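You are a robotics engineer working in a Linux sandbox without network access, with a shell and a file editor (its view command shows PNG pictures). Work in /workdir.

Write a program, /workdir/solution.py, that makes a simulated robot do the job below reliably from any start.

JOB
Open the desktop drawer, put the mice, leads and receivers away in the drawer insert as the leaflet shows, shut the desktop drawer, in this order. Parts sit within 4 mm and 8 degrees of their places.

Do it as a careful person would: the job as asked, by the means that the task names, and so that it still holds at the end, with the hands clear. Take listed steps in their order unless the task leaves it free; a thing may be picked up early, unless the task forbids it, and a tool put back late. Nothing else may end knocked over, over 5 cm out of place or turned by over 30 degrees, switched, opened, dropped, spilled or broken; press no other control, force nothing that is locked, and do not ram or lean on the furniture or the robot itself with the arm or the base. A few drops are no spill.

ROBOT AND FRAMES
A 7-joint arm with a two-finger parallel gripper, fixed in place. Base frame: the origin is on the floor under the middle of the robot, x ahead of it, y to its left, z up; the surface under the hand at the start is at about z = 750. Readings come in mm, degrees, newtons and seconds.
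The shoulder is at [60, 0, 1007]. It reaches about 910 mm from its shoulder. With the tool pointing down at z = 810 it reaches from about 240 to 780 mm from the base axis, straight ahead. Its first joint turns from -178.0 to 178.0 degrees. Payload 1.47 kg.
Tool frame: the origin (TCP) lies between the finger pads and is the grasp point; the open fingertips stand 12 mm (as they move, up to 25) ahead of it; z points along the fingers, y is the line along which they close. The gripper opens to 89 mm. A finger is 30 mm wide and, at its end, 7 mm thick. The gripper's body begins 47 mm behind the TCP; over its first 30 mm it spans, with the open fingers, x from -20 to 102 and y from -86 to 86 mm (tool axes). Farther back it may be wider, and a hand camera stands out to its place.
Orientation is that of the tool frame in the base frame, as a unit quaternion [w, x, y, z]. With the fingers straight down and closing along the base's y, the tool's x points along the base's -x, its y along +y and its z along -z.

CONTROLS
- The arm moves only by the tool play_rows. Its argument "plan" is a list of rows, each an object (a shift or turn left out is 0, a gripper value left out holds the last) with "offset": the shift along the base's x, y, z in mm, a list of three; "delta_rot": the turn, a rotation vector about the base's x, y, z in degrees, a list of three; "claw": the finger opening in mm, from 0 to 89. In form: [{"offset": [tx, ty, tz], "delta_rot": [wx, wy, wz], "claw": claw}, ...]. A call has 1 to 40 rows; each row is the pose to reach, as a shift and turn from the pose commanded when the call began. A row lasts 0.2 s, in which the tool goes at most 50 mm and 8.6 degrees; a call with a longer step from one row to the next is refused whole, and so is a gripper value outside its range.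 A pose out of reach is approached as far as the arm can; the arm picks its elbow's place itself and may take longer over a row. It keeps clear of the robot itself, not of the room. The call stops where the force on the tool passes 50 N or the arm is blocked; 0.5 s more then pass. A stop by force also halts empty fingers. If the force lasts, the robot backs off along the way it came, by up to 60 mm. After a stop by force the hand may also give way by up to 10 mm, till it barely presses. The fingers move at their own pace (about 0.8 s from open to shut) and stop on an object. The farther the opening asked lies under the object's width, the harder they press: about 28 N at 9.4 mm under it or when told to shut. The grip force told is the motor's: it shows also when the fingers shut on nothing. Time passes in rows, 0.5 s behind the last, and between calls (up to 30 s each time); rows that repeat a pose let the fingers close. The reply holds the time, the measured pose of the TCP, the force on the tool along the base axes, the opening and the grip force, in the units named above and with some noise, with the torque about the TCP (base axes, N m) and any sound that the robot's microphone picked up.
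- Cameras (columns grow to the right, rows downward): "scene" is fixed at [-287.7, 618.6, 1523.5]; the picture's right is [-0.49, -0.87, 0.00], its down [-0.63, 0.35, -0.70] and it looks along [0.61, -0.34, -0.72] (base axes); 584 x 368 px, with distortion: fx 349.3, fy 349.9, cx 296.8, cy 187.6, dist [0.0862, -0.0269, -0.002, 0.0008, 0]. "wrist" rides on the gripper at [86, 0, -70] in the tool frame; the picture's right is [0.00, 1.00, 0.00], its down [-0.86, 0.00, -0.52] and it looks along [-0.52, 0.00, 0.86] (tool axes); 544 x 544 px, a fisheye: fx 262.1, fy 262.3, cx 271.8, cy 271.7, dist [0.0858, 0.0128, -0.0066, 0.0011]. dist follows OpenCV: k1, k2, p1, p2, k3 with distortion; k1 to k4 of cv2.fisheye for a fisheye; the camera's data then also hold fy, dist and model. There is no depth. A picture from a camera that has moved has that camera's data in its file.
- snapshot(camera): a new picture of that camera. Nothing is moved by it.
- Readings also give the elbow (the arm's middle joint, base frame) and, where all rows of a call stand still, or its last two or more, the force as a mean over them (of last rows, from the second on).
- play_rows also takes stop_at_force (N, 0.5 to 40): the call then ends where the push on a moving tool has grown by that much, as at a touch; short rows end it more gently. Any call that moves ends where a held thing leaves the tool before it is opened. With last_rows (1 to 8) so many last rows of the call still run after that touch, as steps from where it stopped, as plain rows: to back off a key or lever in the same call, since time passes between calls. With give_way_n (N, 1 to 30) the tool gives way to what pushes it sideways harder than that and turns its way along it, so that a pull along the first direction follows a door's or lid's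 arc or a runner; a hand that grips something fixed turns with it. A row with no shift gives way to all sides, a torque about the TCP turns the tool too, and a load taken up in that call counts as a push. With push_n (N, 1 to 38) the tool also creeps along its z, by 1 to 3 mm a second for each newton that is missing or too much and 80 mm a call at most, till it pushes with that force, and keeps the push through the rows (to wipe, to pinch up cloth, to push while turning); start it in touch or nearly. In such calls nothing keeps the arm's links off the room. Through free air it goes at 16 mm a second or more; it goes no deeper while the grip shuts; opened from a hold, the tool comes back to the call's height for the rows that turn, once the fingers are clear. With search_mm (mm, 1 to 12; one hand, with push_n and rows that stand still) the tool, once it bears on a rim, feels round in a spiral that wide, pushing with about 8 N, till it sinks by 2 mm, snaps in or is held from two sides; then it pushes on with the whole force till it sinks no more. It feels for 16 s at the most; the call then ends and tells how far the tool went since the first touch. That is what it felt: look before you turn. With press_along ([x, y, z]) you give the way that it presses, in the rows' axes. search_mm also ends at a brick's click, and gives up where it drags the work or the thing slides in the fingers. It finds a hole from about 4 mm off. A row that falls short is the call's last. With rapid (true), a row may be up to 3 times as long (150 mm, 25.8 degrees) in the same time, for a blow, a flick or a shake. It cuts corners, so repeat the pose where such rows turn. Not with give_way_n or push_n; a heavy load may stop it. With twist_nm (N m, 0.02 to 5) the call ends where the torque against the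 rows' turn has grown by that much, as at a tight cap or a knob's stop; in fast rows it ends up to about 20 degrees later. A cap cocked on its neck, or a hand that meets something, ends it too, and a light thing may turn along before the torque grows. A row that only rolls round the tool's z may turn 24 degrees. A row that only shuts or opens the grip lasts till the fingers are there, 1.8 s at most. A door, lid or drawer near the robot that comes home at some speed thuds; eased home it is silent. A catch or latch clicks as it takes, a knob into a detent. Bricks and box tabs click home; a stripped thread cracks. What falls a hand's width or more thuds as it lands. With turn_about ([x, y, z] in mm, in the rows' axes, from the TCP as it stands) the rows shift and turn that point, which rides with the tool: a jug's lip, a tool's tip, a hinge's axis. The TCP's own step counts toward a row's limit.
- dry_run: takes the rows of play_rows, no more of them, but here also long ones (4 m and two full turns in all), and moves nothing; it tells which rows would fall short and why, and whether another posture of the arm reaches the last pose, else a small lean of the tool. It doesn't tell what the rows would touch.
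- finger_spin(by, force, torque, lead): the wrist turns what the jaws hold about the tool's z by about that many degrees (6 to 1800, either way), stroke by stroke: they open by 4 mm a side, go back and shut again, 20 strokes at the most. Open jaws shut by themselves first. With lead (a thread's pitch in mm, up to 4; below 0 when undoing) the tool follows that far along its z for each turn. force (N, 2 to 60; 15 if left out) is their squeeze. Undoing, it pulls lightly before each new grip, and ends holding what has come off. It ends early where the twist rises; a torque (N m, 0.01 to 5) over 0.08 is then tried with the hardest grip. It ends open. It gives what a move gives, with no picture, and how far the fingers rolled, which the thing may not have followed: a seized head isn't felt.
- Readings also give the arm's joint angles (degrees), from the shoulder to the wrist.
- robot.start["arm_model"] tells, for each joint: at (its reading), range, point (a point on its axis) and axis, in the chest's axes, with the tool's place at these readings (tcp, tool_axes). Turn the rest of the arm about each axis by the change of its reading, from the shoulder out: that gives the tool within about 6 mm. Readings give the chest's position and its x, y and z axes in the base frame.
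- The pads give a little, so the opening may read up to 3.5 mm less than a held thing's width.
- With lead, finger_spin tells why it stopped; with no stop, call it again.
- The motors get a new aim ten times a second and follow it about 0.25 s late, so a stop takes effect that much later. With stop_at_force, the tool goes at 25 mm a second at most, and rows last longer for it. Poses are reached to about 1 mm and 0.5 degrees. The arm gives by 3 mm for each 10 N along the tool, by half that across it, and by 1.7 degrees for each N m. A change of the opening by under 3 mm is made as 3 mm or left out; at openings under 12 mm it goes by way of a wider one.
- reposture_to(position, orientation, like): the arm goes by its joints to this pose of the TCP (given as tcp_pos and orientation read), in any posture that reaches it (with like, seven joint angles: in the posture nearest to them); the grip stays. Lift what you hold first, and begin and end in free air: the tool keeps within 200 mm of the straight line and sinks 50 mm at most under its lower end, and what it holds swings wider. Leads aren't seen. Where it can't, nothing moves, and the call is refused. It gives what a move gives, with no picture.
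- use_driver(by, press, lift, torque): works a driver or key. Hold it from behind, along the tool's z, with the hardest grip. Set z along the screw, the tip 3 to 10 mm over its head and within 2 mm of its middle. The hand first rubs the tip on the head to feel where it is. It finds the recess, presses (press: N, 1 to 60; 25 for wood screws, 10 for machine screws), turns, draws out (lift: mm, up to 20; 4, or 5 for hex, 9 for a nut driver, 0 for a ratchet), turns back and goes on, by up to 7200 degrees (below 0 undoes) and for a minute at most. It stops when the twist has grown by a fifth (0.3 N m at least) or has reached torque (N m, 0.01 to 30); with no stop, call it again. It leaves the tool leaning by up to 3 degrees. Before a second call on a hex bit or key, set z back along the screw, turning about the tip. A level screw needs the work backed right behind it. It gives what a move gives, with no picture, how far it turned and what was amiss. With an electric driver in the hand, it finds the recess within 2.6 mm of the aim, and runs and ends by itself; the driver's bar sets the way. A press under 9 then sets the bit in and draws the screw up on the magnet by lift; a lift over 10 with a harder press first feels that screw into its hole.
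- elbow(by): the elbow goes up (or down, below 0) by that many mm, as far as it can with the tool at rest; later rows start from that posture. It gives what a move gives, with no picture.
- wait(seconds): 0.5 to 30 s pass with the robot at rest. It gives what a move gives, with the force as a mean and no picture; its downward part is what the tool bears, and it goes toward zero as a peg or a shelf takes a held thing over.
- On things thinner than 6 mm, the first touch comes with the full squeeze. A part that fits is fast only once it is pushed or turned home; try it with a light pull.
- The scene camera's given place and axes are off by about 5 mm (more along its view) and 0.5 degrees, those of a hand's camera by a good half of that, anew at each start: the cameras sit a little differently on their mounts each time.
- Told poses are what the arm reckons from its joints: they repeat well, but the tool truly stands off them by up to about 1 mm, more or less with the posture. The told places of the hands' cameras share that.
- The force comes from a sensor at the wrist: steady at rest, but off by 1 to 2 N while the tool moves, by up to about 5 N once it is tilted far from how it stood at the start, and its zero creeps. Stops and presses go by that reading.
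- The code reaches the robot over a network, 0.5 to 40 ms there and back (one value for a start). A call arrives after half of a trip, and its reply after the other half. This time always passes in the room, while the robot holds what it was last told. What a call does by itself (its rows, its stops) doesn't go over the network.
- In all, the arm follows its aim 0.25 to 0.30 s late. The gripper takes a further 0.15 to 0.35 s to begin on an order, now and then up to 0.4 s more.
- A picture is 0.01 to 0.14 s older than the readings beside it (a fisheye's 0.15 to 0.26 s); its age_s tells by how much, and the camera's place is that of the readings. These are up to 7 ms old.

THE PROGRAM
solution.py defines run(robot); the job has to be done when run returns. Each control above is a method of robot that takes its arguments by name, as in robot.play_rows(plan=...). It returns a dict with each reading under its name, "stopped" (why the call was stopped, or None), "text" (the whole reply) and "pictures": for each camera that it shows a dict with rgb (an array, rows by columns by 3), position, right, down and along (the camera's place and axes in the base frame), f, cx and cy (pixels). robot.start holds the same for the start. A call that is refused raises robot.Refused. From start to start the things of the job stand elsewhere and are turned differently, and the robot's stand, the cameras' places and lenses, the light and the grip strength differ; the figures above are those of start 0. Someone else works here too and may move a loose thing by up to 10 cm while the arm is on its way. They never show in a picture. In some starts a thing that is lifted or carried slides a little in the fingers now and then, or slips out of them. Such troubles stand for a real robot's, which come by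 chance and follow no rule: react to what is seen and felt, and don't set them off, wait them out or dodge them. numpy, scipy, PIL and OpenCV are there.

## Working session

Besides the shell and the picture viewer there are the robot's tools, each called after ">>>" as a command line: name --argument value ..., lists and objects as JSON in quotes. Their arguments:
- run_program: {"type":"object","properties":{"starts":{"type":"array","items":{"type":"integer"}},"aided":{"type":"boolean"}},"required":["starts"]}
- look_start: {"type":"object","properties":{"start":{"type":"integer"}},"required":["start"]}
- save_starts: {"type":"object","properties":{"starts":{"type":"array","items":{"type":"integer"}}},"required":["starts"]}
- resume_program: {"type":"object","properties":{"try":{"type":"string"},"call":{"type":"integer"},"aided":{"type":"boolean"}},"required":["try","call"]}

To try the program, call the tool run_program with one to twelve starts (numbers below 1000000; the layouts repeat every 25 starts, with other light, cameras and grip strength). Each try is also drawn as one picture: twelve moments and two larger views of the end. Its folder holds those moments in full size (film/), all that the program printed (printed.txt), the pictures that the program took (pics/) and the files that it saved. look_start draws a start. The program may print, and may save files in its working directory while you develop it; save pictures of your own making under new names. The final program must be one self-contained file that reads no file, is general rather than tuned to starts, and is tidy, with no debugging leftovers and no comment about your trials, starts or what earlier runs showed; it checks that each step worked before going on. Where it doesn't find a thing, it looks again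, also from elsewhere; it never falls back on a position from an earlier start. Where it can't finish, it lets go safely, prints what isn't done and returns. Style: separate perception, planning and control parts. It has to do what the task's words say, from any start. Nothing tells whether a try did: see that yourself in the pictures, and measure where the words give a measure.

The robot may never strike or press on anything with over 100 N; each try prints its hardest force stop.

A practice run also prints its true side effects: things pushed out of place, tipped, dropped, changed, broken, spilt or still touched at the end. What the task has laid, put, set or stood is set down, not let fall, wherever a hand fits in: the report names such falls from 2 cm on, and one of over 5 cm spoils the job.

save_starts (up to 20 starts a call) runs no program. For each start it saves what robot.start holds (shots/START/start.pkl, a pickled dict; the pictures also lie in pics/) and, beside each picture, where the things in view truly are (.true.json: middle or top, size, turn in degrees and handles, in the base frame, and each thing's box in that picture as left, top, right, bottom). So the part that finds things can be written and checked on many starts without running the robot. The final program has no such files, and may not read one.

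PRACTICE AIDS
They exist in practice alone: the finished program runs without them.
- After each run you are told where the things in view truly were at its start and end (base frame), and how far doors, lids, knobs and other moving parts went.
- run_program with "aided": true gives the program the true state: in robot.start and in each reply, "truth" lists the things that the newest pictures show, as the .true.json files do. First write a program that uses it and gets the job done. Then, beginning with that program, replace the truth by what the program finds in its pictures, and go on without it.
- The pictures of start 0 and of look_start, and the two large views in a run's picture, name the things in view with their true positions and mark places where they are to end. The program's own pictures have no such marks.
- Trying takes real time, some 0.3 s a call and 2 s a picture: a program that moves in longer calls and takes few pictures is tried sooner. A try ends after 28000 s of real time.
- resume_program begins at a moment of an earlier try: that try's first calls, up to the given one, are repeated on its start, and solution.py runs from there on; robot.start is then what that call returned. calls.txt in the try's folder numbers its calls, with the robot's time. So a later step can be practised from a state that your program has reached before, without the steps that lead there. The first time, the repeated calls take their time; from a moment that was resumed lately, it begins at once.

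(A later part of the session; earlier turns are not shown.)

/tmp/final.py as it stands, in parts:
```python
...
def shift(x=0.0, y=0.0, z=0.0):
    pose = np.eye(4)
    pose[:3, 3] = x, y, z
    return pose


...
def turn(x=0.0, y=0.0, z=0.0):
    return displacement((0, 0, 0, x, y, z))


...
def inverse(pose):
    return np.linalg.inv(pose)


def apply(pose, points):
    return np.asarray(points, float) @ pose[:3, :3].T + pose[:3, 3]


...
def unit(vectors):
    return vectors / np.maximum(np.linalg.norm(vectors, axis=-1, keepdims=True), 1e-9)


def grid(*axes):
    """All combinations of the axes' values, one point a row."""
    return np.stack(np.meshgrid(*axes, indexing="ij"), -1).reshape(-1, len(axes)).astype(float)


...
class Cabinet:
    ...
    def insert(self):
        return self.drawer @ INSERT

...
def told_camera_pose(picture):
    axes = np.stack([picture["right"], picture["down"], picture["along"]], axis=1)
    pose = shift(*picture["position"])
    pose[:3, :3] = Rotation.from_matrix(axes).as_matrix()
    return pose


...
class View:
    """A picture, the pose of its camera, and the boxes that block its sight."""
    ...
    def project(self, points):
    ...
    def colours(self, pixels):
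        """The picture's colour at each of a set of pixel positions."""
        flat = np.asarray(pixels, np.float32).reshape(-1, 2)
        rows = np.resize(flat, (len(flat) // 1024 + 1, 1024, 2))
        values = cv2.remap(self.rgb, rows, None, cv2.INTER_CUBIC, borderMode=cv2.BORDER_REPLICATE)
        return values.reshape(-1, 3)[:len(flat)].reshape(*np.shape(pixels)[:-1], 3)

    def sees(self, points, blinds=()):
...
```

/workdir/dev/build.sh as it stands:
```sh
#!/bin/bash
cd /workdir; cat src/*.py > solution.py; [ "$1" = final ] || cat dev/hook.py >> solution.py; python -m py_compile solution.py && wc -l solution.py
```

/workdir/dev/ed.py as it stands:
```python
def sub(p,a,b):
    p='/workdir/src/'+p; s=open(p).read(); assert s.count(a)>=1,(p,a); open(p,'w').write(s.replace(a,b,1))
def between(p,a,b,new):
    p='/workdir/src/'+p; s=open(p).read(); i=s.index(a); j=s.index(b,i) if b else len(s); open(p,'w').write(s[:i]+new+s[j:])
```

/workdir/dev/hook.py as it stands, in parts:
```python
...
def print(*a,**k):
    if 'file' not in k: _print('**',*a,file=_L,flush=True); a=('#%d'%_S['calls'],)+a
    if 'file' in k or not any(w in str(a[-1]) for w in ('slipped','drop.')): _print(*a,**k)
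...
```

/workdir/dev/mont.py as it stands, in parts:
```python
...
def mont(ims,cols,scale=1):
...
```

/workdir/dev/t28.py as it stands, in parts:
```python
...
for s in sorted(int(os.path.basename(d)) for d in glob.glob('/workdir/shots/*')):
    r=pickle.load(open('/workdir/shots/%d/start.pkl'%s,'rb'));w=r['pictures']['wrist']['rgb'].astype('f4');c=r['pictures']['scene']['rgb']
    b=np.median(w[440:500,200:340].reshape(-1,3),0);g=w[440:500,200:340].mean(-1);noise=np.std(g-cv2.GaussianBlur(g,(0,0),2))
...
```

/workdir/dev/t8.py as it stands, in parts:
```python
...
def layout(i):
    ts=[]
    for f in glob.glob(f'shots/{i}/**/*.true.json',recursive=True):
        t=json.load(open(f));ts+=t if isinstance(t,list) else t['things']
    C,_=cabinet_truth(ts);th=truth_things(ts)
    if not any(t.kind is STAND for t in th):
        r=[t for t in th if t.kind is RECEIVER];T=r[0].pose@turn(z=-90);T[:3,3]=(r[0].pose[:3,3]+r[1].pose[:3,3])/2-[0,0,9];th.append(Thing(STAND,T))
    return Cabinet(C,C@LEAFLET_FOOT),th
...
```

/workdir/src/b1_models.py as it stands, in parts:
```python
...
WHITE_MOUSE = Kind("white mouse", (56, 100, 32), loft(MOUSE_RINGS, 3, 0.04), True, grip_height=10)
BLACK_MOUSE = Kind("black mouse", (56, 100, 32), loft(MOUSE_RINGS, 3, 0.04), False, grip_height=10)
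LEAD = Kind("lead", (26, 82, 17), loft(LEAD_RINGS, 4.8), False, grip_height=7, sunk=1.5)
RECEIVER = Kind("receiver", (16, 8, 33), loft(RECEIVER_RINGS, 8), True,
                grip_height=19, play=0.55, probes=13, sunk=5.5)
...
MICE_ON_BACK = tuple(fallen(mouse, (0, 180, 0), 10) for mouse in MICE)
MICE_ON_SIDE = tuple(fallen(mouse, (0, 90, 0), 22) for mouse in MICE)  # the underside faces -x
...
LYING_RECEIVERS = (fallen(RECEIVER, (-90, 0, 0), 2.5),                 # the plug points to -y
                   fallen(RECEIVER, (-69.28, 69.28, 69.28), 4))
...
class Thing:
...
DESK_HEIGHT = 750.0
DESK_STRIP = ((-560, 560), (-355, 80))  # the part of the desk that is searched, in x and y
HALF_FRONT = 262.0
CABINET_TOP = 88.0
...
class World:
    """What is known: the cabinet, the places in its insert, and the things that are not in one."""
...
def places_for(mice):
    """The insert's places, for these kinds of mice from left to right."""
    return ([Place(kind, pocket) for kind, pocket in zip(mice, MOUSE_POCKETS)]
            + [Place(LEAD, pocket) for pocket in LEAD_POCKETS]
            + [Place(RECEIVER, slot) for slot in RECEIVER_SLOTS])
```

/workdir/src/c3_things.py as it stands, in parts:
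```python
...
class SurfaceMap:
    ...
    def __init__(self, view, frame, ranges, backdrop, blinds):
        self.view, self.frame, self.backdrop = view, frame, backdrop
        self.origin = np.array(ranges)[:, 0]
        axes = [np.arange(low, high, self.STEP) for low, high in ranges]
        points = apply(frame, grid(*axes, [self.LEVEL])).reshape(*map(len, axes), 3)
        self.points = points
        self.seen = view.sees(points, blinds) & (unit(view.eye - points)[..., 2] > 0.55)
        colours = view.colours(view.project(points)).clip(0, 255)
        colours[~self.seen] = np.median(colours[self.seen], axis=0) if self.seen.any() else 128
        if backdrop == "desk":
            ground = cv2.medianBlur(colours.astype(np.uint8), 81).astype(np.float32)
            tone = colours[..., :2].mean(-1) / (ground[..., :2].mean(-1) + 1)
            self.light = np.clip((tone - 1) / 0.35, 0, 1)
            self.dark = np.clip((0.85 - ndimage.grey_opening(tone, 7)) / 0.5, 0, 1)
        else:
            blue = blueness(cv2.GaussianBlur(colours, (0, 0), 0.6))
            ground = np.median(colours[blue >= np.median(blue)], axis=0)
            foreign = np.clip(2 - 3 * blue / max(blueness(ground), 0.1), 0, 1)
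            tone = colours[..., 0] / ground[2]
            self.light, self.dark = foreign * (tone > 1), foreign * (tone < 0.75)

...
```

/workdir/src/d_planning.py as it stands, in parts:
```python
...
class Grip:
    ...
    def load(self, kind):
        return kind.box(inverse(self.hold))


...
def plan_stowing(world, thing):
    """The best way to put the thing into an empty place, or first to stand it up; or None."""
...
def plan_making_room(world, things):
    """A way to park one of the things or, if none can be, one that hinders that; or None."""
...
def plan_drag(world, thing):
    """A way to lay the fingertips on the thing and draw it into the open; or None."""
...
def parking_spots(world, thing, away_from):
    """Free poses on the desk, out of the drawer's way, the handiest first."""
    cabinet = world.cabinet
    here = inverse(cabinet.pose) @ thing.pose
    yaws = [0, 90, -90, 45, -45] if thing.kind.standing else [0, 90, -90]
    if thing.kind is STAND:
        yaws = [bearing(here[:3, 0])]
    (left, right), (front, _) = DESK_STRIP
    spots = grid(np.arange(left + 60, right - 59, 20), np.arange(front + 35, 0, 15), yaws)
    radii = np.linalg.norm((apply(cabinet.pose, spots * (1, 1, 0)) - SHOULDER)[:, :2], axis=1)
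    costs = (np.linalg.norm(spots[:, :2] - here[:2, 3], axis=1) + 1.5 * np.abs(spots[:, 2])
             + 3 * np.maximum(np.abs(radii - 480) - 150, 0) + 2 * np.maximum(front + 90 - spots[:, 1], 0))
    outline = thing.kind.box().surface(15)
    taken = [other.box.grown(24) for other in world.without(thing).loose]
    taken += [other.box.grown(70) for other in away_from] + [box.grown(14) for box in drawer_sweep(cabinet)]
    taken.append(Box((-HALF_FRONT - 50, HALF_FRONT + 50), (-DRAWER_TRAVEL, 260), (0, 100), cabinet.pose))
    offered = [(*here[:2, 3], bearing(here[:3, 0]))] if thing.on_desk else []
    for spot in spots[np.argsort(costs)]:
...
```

```bash
cd /workdir && cut -c1-200 runs/044_start310/calls.txt | sed -n '176,200p' | tr '\n' ';'; ls runs/044_start310/pics | sed -n '1,202p' | grep png | tr '\n' ' '; cat dev/mont.py; cat runs/044_start310/pics/$(ls runs/044_start310/pics | grep json | sed -n 40p)
```

```text
176 395.8 s play_rows;177 397.4 s play_rows;178 397.4 s snapshot;179 401.4 s play_rows;180 401.4 s snapshot;181 402.5 s elbow;182 405.5 s play_rows;183 407.0 s play_rows;184 407.0 s snapshot;185 410.3 s play_rows;186 410.3 s snapshot;187 424.8 s elbow;188 426.8 s play_rows;189 428.4 s play_rows;190 428.4 s snapshot;191 429.4 s elbow;192 432.0 s play_rows;193 433.6 s play_rows;194 433.6 s snapshot;195 436.4 s play_rows;196 438.0 s play_rows;197 438.0 s snapshot;198 440.6 s play_rows;199 442.2 s play_rows;200 442.2 s snapshot;000_scene.png 000_wrist.png 001_scene.png 006_wrist.png 010_wrist.png 015_wrist.png 018_wrist.png 025_wrist.png 028_wrist.png 040_wrist.png 044_wrist.png 047_wrist.png 054_wrist.png 057_wrist.png 073_wrist.png 076_wrist.png 092_wrist.png 095_wrist.png 111_wrist.png 114_wrist.png 117_wrist.png 133_wrist.png 135_wrist.png 140_wrist.png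 143_wrist.png 150_wrist.png 155_wrist.png 160_wrist.png 163_wrist.png 175_wrist.png 177_wrist.png 181_wrist.png 184_wrist.png 187_wrist.png 192_wrist.png 196_wrist.png 199_wrist.png 204_wrist.png 208_wrist.png 211_wrist.png 213_wrist.png 217_wrist.png 219_wrist.png 224_wrist.png 228_wrist.png 231_wrist.png 234_wrist.png 241_wrist.png 244_wrist.png 248_wrist.png 252_wrist.png 256_wrist.png 259_wrist.png 263_wrist.png 267_wrist.png 271_wrist.png 276_wrist.png 279_wrist.png 282_wrist.png 286_wrist.png 289_wrist.png 294_wrist.png 298_wrist.png 301_wrist.png 303_wrist.png 310_wrist.png 313_wrist.png 317_wrist.png 321_wrist.png 324_wrist.png 328_wrist.png 332_wrist.png 335_wrist.png 339_wrist.png 345_wrist.png 348_wrist.png 351_wrist.png 355_wrist.png 358_wrist.png 363_wrist.png 367_wrist.png 369_wrist.png 373_wrist.png 378_wrist.png 381_wrist.png 384_wrist.png 387_wrist.png 389_wrist.png 392_wrist.png 396_wrist.png 400_wrist.png 404_wrist.png 411_wrist.png 414_wrist.png 416_wrist.png 419_wrist.png 421_wrist.png 425_wrist.png 431_wrist.png 436_wrist.png 439_wrist.png import sys,glob,pickle,numpy as np,cv2
def mont(ims,cols,scale=1):
    ims=[cv2.resize(i,None,fx=scale,fy=scale,interpolation=cv2.INTER_AREA if scale<1 else cv2.INTER_CUBIC) for i in ims]
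    h=max(i.shape[0] for i in ims);w=max(i.shape[1] for i in ims)
    rows=(len(ims)+cols-1)//cols
    out=np.zeros((h*rows,w*cols,3),'u1')
    for k,i in enumerate(ims):
        if i.ndim==2: i=np.repeat(i[...,None],3,2)
        out[k//cols*h:k//cols*h+i.shape[0],k%cols*w:k%cols*w+i.shape[1]]=i
    return out
if __name__=='__main__':
    d=sys.argv[1]; idx=[int(v) for v in sys.argv[2].split(',')]; cols=int(sys.argv[3]); sc=float(sys.argv[4]) if len(sys.argv)>4 else 1
    fs=sorted(glob.glob(d+'/snap*.pkl'))
    ims=[list(pickle.load(open(fs[i-1],'rb'))['pictures'].values())[0]['rgb'] for i in idx]
    cv2.imwrite('v/a.png',mont(ims,cols,sc)[...,::-1])
{"position": [533.1, -11.9, 1038.9], "right": [-0.0033, -1.0, -0.0049], "down": [-0.9927, 0.0026, 0.1201], "along": [-0.1201, 0.0053, -0.9927], "f": 262.1, "cx": 271.8, "cy": 271.7, "fy": 262.3, "dist": [0.0858, 0.0128, -0.0066, 0.0011], "model": "fisheye", "age_s": 0.195}
```

```bash
cd /workdir && python - <<'E'
import sys,cv2;sys.path.insert(0,'dev')
from mont import mont
ims=[]
for n in (150,155,160,163,175,177,181,184,187,192,196,199):
    im=cv2.imread('runs/044_start310/pics/%03d_wrist.png'%n)[:420];cv2.putText(im,str(n),(5,25),0,0.8,(0,255,255),2);ims.append(im)
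cv2.imwrite('/tmp/o.png',mont(ims,4,0.75))
E
```

```text
(no output)
```

View /tmp/o.png

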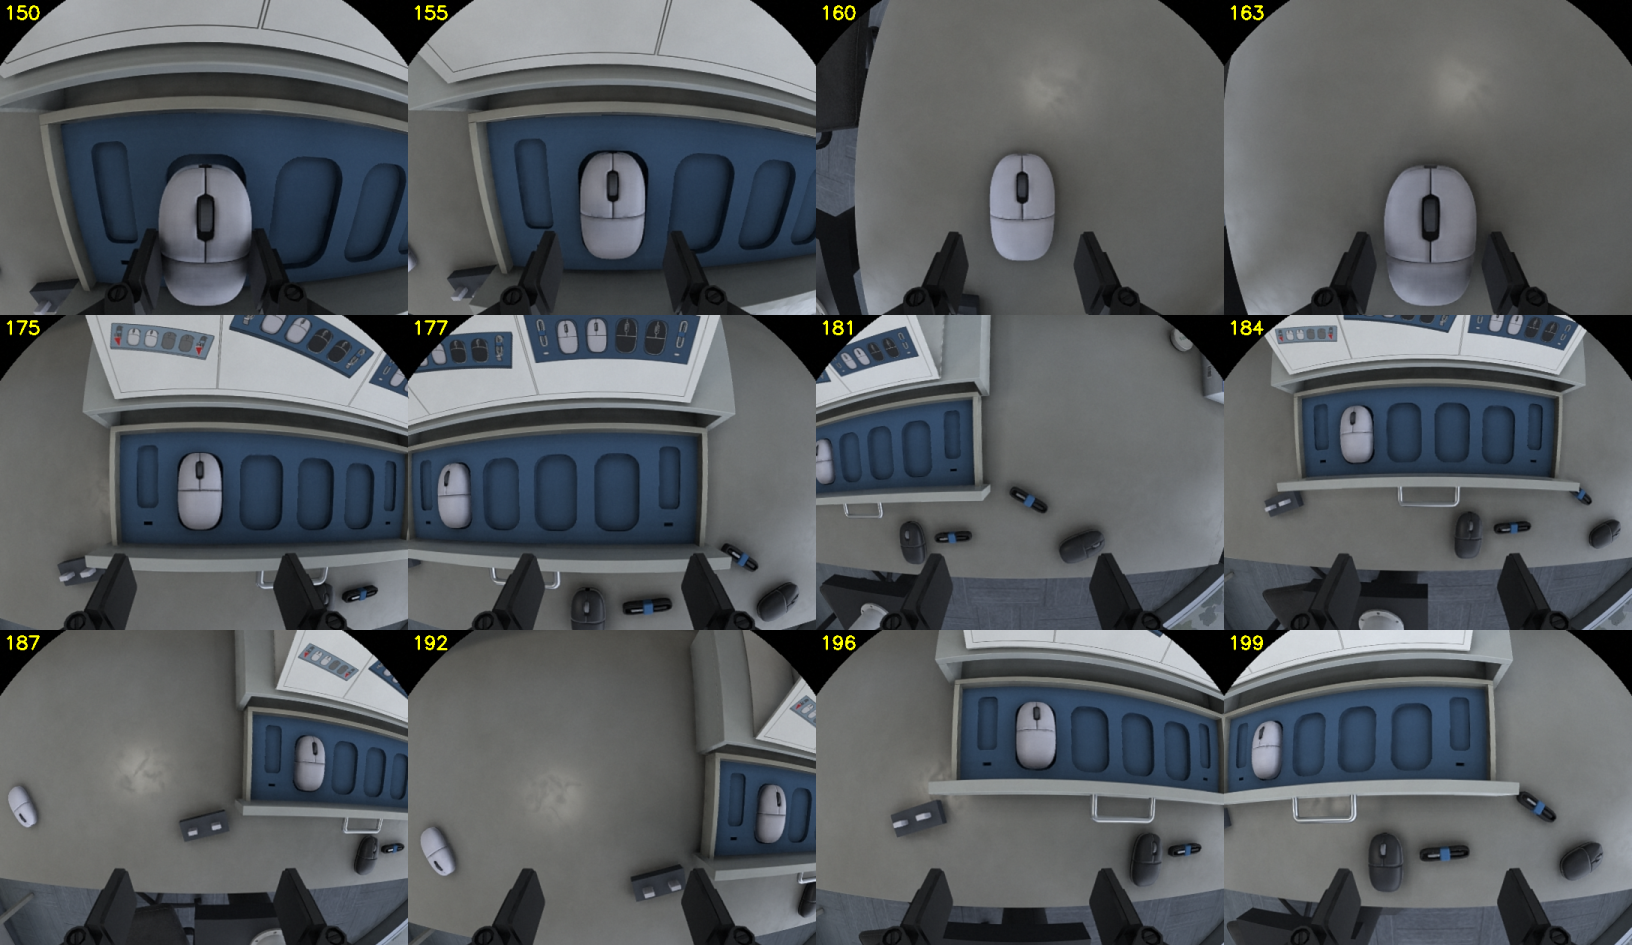

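```bash
cd /workdir && cat dev/rec.py; cat dev/t31.py; ls shots | head -30 | tr '\n' ' '; sed -n 1,25p dev/t9.py
```

```text
from lib import *
NM={'white travel mouse':WHITE_MOUSE,'black travel mouse':BLACK_MOUSE,'tied lead':LEAD,'white receiver':RECEIVER,'receiver stand':STAND}
KN={k.name:k for k in NM.values()};KN.update({k.name+str(i):k for i,k in enumerate((*FALLEN,LEAD_ON_BACK))});KN.update(receiver0=LYING_RECEIVERS[0],receiver1=LYING_RECEIVERS[1])
def rdir(run): return sorted(glob.glob('/workdir/runs/%s'%run) or glob.glob('/workdir/runs/%s*'%run))[0]
def load(run,n):
    r=pickle.load(open(rdir(run)+'/p%03d.pkl'%n,'rb'))
    if n<=5 and os.path.exists(rdir(run)+'/p006.pkl') and not r['state']: r['mount0']=r['mount'];r['mount']=pickle.load(open(rdir(run)+'/p006.pkl','rb'))['mount']
    r['picture']=sharpened(r['picture'])
    if r['picture'].get('model')=='fisheye': r['picture']=balanced(r['picture'],r['mount'])
    hand=[b.grown(1).placed(r['tool']) for b in (*finger_boxes(r['opening']),HAND_BODY)]
    r['view']=View(r['picture'],r['tool']@r['mount'],hand) if r['picture'].get('model')=='fisheye' else View(r['picture'],told_camera_pose(r['picture']))
    if r['state']:
        s=r['state'];W=World(Cabinet(*s['cab']),places_for([WHITE_MOUSE]*2+[BLACK_MOUSE]*2),[Thing(KN[k],p) for k,p in s['loose']])
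        for p,f in zip(W.places,s['filled']): p.filled=p.stowed=f
        r['world']=W
    r['things']=[Thing(NM[t['name']],shift(*t['centre'])@turn(z=t['yaw']-(90 if NM[t['name']] is STAND else 0))@shift(z=-NM[t['name']].size[2]/2)) for t in r['truth'] or [] if t['name'] in NM]
    return r
def every(run):
    for f in sorted(glob.glob(rdir(run)+'/p[0-9]*.pkl')): yield int(f[-7:-4]),load(run,int(f[-7:-4]))
def near(r,kind,P=None):
    P=r['tool'][:3,3] if P is None else P
    return min([t for t in r['things'] if t.kind is kind],key=lambda t:np.linalg.norm(t.middle-P),default=None)
def zoom(v,P,half,size=300,gamma=.6):
    c=v.project(np.array(P));h=half*270/np.linalg.norm(P-v.eye);s=size/2/h
    g=(np.stack(np.meshgrid(np.arange(size),np.arange(size)),-1)+.5)/s-.5+c-h
    return (255*(np.clip(v.colours(g),0,255)/255)**gamma).astype('u1')
from t17 import *
E=[]
for run in sorted(os.path.basename(d) for d in glob.glob('/workdir/runs/03[014]*')):
    rs=[load(run,n) for n in range(2,6)];c=next(r for r in (load(run,n) for n in range(6,14)) if r['state'])['world'].cabinet
    T={}
    for r in rs:
        for t in r['truth']:
            if t['name'] in NM: T[tuple(np.round(t['centre']))]=t
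    W=World(c,places_for([WHITE_MOUSE]*2+[BLACK_MOUSE]*2))
    take_stock(W,[SurfaceMap(r['view'],c.pose,DESK_STRIP,'desk',c.boxes()) for r in rs],[],False)
    e=[min(np.linalg.norm((t['centre']-th.middle)[:2]) for t in T.values() if NM[t['name']] is th.kind) for th in W.loose];E+=e
    if len(W.loose)!=9 or max(e)>5: print(run,len(W.loose),np.array(e))
print(len(E),np.percentile(E,[50,95,100]))
0 1 10 11 111 12 121 125 126 127 128 129 13 130 131 132 133 134 135 136 137 138 139 14 140 141 142 143 144 145 from t8 import *
class Bare:
    def shows_bare(s,p): return np.ones(len(p),bool)
def d(tr):
    h=tr.grip.hold
    return '%s az%d l%d c%.0f'%(tr.thing.kind.name[0],bearing(h[:3,0]),round(np.degrees(np.arcsin(h[2,0]))),tr.cost)
for i in map(int,sys.argv[1:]) if sys.argv[1:] else range(25):
    cab,th=layout(i);W=World(cab,places_for([WHITE_MOUSE]*2+[BLACK_MOUSE]*2),th,[Bare()]);t0=time.time();out=[];home=None
    def park(things):
        global home
        tr=plan_making_room(W,things)
        if not tr: out.append('NOPARK '+things[0].kind.name);return False
        if tr.thing.kind is STAND and home is None: home=tr.thing.pose
        out.append('P:'+d(tr)+' d%d'%gap(tr.thing.pose,tr.goal)[0]);W.loose=W.without(tr.thing).loose+W.moved(tr.thing,tr.goal);return True
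    for _ in range(15):
        t=in_the_way(W)
        if not t or not park(t): break
    out.append('OPEN');W.cabinet.opened=165.
    for k in STOWING_ORDER:
        for _ in range(6):
            if not W.empty_places(k): break
            tr=cheapest(plan_stowing(W,t) for t in W.all_loose(k))
            if tr: out.append(d(tr));W.loose=W.without(tr.thing).loose;tr.place.filled=True
            elif not park(W.all_loose(k)): break
    W.cabinet.opened=0
```

```bash
cd /workdir/dev && cat t8.py | head -20; cat > t33.py <<'E'
from t8 import *
from mont import mont
ims=[]
for i in range(25):
    cab,th=layout(i);S=pickle.load(open('/workdir/shots/%d/start.pkl'%i,'rb'));p=S['pictures']['scene'];v=View(p,told_camera_pose(p))
    xs=np.arange(-1100,1100,6.);ys=np.arange(400,-500,-6.)
    P=apply(cab.pose,np.stack([*np.meshgrid(xs,ys),np.zeros((len(ys),len(xs)))],-1))
    im=v.colours(v.project(P)).clip(0,255);im[~v.sees(P)]=0;im=(255*(im/255)**.7).astype('u1').copy()
    c=lambda x,y:(int((x+1100)/6),int((400-y)/6))
    cv2.rectangle(im,c(-560,-355),c(560,80),(255,255,0));cv2.rectangle(im,c(-860,-355),c(860,260),(0,255,255))
    b=apply(inverse(cab.pose),(0,0,750));cv2.circle(im,c(*b[:2]),int(800/6),(255,0,0));cv2.putText(im,str(i),(3,14),0,.5,(255,255,255))
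    ims.append(im)
cv2.imwrite('/tmp/o.png',mont(ims,4)[...,::-1])
E
python t33.py
```

```text
from t6 import *
def layout(i):
    ts=[]
    for f in glob.glob(f'shots/{i}/**/*.true.json',recursive=True):
        t=json.load(open(f));ts+=t if isinstance(t,list) else t['things']
    C,_=cabinet_truth(ts);th=truth_things(ts)
    if not any(t.kind is STAND for t in th):
        r=[t for t in th if t.kind is RECEIVER];T=r[0].pose@turn(z=-90);T[:3,3]=(r[0].pose[:3,3]+r[1].pose[:3,3])/2-[0,0,9];th.append(Thing(STAND,T))
    return Cabinet(C,C@LEAFLET_FOOT),th
def desc(g):
    if g is None: return None
    h=g[0].hold;a=g[0].approach
    return 'az%d l%d c%.0f'%(bearing(h[:3,0]),round(np.degrees(np.arcsin(h[2,0]))),g[0].cost)
if __name__=='__main__':
  for i in range(25):
    cab,th=layout(i);op=replace(cab,opened=165);t0=time.time();out=[]
    for t in th:
        if t.kind is RECEIVER: continue
        inway=least_distance(t.box.surface(10),drawer_sweep(cab))<6
        others=[o for o in th if o is not t and not(t.kind is STAND and o.kind is RECEIVER)]Traceback (most recent call last):
  File "/workdir/dev/t33.py", line 5, in <module>
    cab,th=layout(i);S=pickle.load(open('/workdir/shots/%d/start.pkl'%i,'rb'));p=S['pictures']['scene'];v=View(p,told_camera_pose(p))
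           ~~~~~~^^^
  File "/workdir/dev/t8.py", line 6, in layout
    C,_=cabinet_truth(ts);th=truth_things(ts)
        ~~~~~~~~~~~~~^^^^
  File "/workdir/dev/leaf1.py", line 3, in cabinet_truth
    dr=[t for t in ts if t['name']=='desktop drawer'][0]
       ~~~~~~~~~~~~~~~~~~~~~~~~~~~~~~~~~~~~~~~~~~~~~~^^^
IndexError: list index out of range
```

View /tmp/o.png

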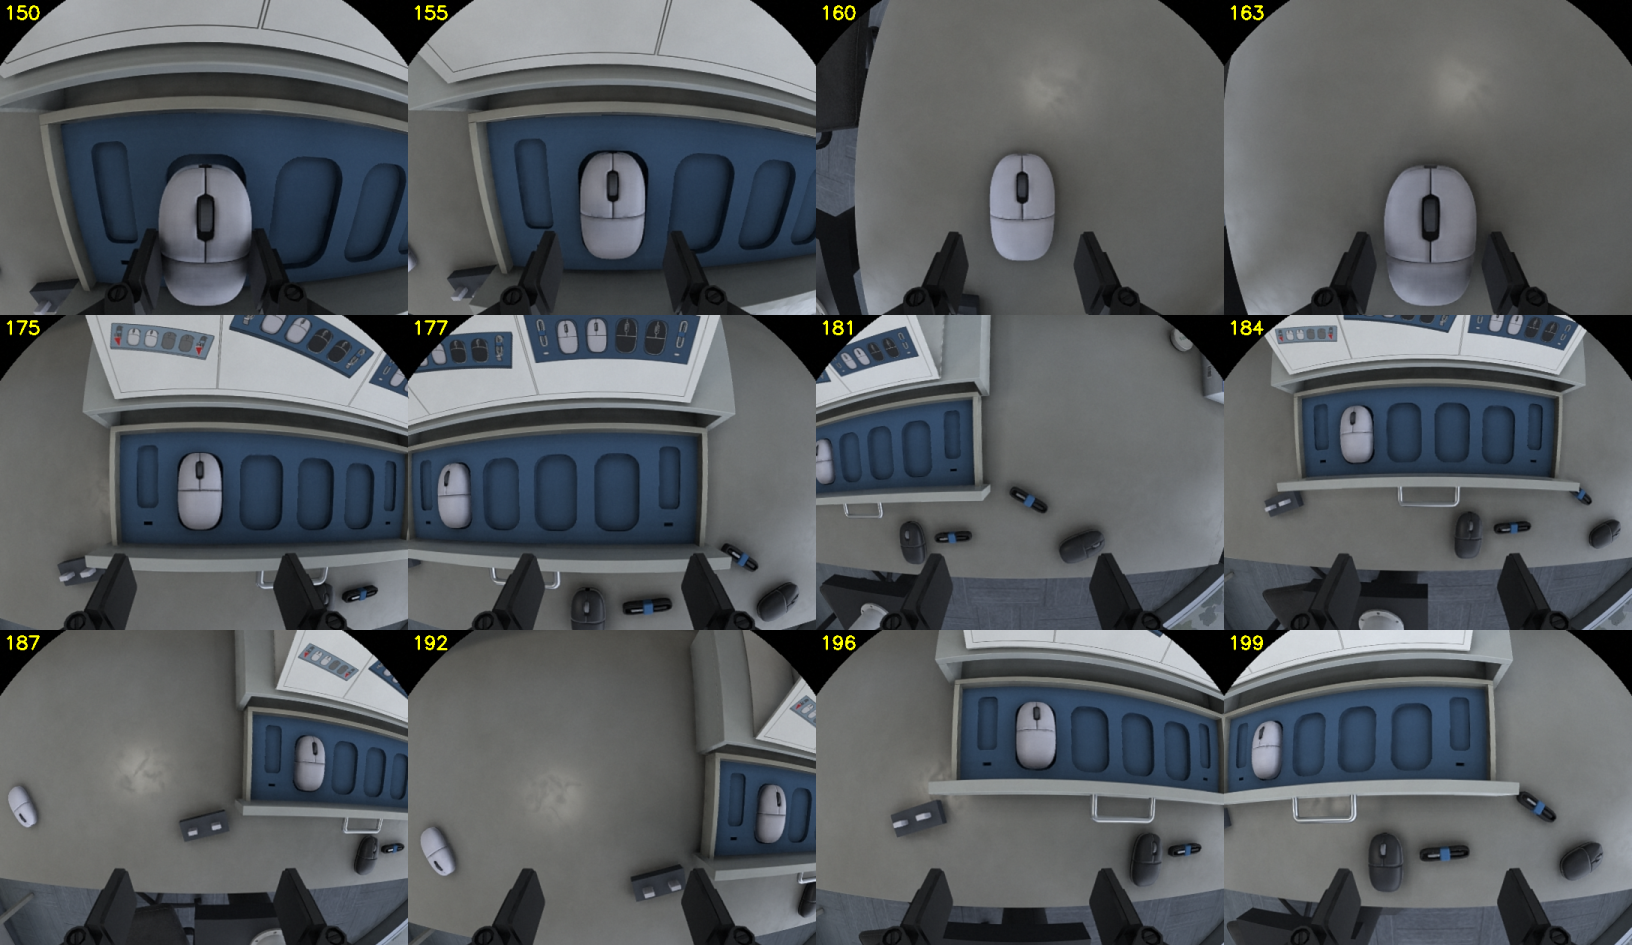

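```bash
cd /workdir && python dev/t33.py
```

```text
(no output)
```

View /tmp/o.png

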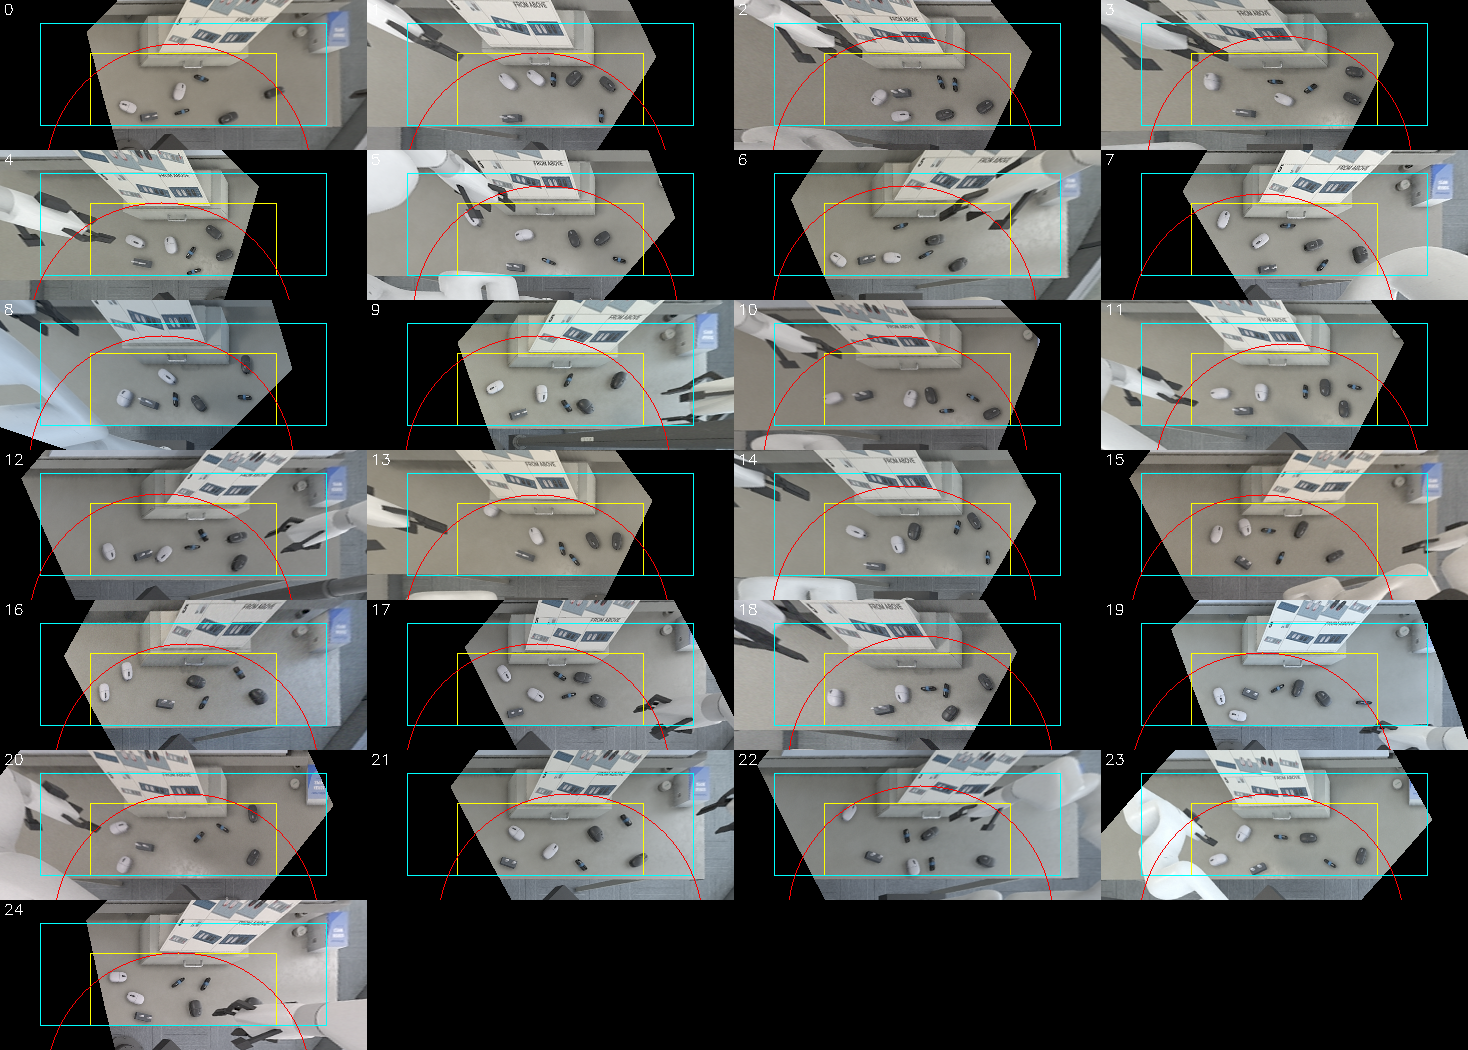

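```bash
cd /workdir && grep -n "DESK_STRIP" src/*.py && python - <<'E'
import sys; sys.path.insert(0,'dev')
from ed import *
sub('b1_models.py','''DESK_STRIP = ((-560, 560), (-355, 80))  # the part of the desk that is searched, in x and y
''','''DESK_STRIP = ((-860, 860), (-355, 120))  # the part of the desk that is searched, in x and y
FARTHEST = 920.0  # nothing is looked for farther from the robot's axis
''')
sub('c3_things.py','''        self.seen = view.sees(points, blinds) & (unit(view.eye - points)[..., 2] > 0.55)
''','''        self.seen = (view.sees(points, blinds) & (unit(view.eye - points)[..., 2] > 0.55)
                     & (np.linalg.norm(points[..., :2], axis=-1) < FARTHEST))
''')
sub('d_planning.py','''    (left, right), (front, _) = DESK_STRIP
    spots = grid(np.arange(left + 60, right - 59, 20), np.arange(front + 35, 0, 15), yaws)
''','''    _, (front, _) = DESK_STRIP
    spots = grid(np.arange(-500, 501, 20), np.arange(front + 35, 0, 15), yaws)
''')
E
dev/build.sh; cat > dev/t34.py <<'E'
from t8 import *
class Bare:
    def shows_bare(s,p): return np.ones(len(p),bool)
cab,th=layout(10);cab.opened=165.
for kind in (WHITE_MOUSE,LEAD,RECEIVER,MICE_ON_BACK[0],MICE_ON_SIDE[0],LYING_RECEIVERS[0]):
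  print(kind.name,kind.rotation)
  for r in (700,740,770,800,830,860):
    o='';t0=time.time()
    for yaw in range(0,360,30):
        t=Thing(kind,shift(60,0,750)@turn(z=57)@shift(r-60)@turn(z=yaw-90));W=World(cab,places_for([WHITE_MOUSE]*2+[BLACK_MOUSE]*2),[t],[Bare()])
        o+='S' if plan_stowing(W,t) else 'P' if plan_making_room(W,[t]) else 'D' if plan_drag(W,t) else '.'
    print('  ',r,o,'%.0fs'%(time.time()-t0))
t=Thing(WHITE_MOUSE,shift(464,622,750)@turn(z=116));W=World(cab,places_for([WHITE_MOUSE]*2+[BLACK_MOUSE]*2),[t],[Bare()]);print(bool(plan_stowing(W,t)),np.hypot(404,622)+60)
E
python dev/t34.py
```

```text
src/b1_models.py:166:DESK_STRIP = ((-560, 560), (-355, 80))  # the part of the desk that is searched, in x and y
src/c4_tumbled.py:62:    points = apply(cabinet.pose, grid(*(np.arange(*span, step) for span in (*DESK_STRIP, (4, 100)))))
src/d_planning.py:455:    (left, right), (front, _) = DESK_STRIP
src/f_skills.py:107:            desk.extend(SurfaceMap(view, cabinet.pose, DESK_STRIP, "desk", cabinet.boxes())
2519 solution.py
white mouse (0, 0, 0)
   700 SSSSSSPSSSSS 1s
   740 SSSSSSPSSSSS 1s
   770 SSSSSSPSSSSS 2s
   800 SSSSSPPPSSSS 2s
   830 SSS.PPPPP.SS 2s
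   860 SSS.PPPPP.SS 1s
lead (0, 0, 0)
   700 SSSSSSSSSSSS 1s
   740 SSSSSSSSSSSS 1s
   770 SSSSSSSSSSSS 2s
   800 SSSSSSSSSSSS 2s
   830 SSSPSSSSSPSS 2s
   860 SSSPPPPPPPSS 2s
receiver (0, 0, 0)
   700 SSSSSSSSSSSS 0s
   740 SSSSSSSSSSSS 0s
   770 SSS.SSSSS.SS 1s
   800 SSS.PSSSS.PS 1s
   830 PP...PPP...P 1s
   860 PP...PPP...P 1s
white mouse (0, 180, 0)
   700 PPPSPPPPPSPP 3s
   740 PPPPPPPPPPPP 4s
   770 PPPPPPPPPPPP 4s
   800 PPPPPPPPPPPP 4s
   830 PPP.PPPPP.PP 2s
   860 PPP.PPPPP.PP 2s
white mouse (0, 90, 0)
   700 SSSSSSSPPPPP 2s
   740 SSSSSSSPPPPP 2s
   770 PPPPPPPPPPPP 5s
   800 PPPPPPPPPPPP 4s
   830 PPP.PPPPP.PP 3s
   860 PPP.PPPPP.PP 2s
receiver (-90, 0, 0)
   700 PPPSPPPPPSPP 2s
   740 PPPPPPPPPPPP 2s
   770 PPP.PPPPP.PP 1s
   800 PPP.PPPPP.PP 1s
   830 PP...PPP...P 1s
   860 PP...PPP...P 1s
False 801.6872656315463
```

```bash
cd /workdir/dev && python -u smoke.py 031_start124 24 | tail -1; time timeout 570 python t31.py
```

```text
SMOKE OK
Still running in the background as job /tmp/bash_jobs.1000/77c14175a900 (pid 12409).
```

```bash
cat /tmp/bash_jobs.1000/77c14175a900/stdout /tmp/bash_jobs.1000/77c14175a900/stderr; ls -d /workdir/runs/03[014]* | wc -l
```

```text
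SMOKE OK
216 [0.8  1.76 2.75]

real	9m13.425s
user	9m22.570s
sys	0m0.329s
24
```

>>> run_program --starts '[310,316,321]' --aided true

```text
start 310: the program ran to its end; ended at 584 s after 291 calls; force stops 0; side effects: none; picture: runs/045_start310/film.png
truly, at the start (base frame, mm): desktop drawer middle [673.0, -130.0, 780.0], slid to 0.0 (shut 0.0, open 165.0); white travel mouse middle [430.0, -97.0, 766.0], turned -107.0 degrees; white travel mouse middle [433.0, 369.0, 766.0], turned 19.0 degrees; black travel mouse middle [448.0, -217.0, 766.0], turned -76.0 degrees; black travel mouse middle [337.0, -580.0, 766.0], turned -156.0 degrees; tied lead middle [356.0, -308.0, 758.0], turned -175.0 degrees; white receiver middle [444.0, 208.0, 775.0], turned -76.0 degrees; tied lead middle [434.0, -466.0, 758.0], turned 150.0 degrees; white receiver middle [455.0, 165.0, 775.0], turned -76.0 degrees; receiver stand middle [449.0, 187.0, 760.0], turned -76.0 degrees
truly, at the end (base frame, mm): desktop drawer middle [673.0, -130.0, 780.0], slid to 0.0 (shut 0.0, open 165.0); leaflet middle [734.0, -123.0, 971.0], turned -91.0 degrees; receiver stand middle [449.0, 187.0, 760.0], turned -76.0 degrees
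truly, parts that move: desktop drawer slides from 0 (shut) to 165 (open) mm: 0 at the start, 0 to 165 on the way, 0 at the end
#291 Everything is put away and the drawer is shut.
calls 291 pics 53 cpu 74 wall 586

start 316: the program ran to its end; ended at 580 s after 276 calls; force stops 0; side effects: none; picture: runs/045_start316/film.png
truly, at the start (base frame, mm): desktop drawer middle [497.0, 525.0, 780.0], slid to 0.0 (shut 0.0, open 165.0); white travel mouse middle [184.0, 704.0, 766.0], turned 144.0 degrees; white travel mouse middle [4.0, 711.0, 766.0], turned 141.0 degrees; black travel mouse middle [425.0, 370.0, 766.0], turned -159.0 degrees; black travel mouse middle [617.0, 53.0, 766.0], turned -4.0 degrees; tied lead middle [373.0, 253.0, 758.0], turned 106.0 degrees; white receiver middle [193.0, 429.0, 775.0], turned -55.0 degrees; tied lead middle [645.0, 228.0, 758.0], turned -9.0 degrees; white receiver middle [219.0, 393.0, 775.0], turned -55.0 degrees
truly, at the end (base frame, mm): desktop drawer middle [497.0, 525.0, 780.0], slid to 0.0 (shut 0.0, open 165.0); receiver stand middle [206.0, 411.0, 760.0], turned -55.0 degrees; leaflet middle [540.0, 568.0, 971.0], turned -45.0 degrees
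truly, parts that move: desktop drawer slides from 0 (shut) to 165 (open) mm: 0 at the start, 0 to 165 on the way, 0 at the end
#152 Looking again, as the black mouse is no longer where it was.
#276 Everything is put away and the drawer is shut.
calls 276 pics 57 cpu 94 wall 570

start 321: the program ran to its end; ended at 569 s after 276 calls; force stops 0; side effects: none; picture: runs/045_start321/film.png
truly, at the start (base frame, mm): desktop drawer middle [426.0, 596.0, 780.0], slid to 0.0 (shut 0.0, open 165.0); white travel mouse middle [163.0, 645.0, 766.0], turned 6.0 degrees; white travel mouse middle [230.0, 424.0, 766.0], turned -87.0 degrees; black travel mouse middle [498.0, 305.0, 766.0], turned 173.0 degrees; black travel mouse middle [567.0, 14.0, 766.0], turned -98.0 degrees; tied lead middle [687.0, 235.0, 758.0], turned -7.0 degrees; white receiver middle [-4.0, 571.0, 775.0], turned -64.0 degrees; tied lead middle [307.0, 235.0, 758.0], turned 177.0 degrees; white receiver middle [16.0, 532.0, 775.0], turned -64.0 degrees
truly, at the end (base frame, mm): desktop drawer middle [426.0, 596.0, 780.0], slid to -0.0 (shut 0.0, open 165.0); leaflet middle [469.0, 639.0, 971.0], turned -45.0 degrees; receiver stand middle [6.0, 552.0, 760.0], turned -63.0 degrees
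truly, parts that move: desktop drawer slides from 0 (shut) to 165 (open) mm: 0 at the start, 0 to 165 on the way, -0 at the end
#276 Everything is put away and the drawer is shut.
calls 276 pics 52 cpu 95 wall 572
```

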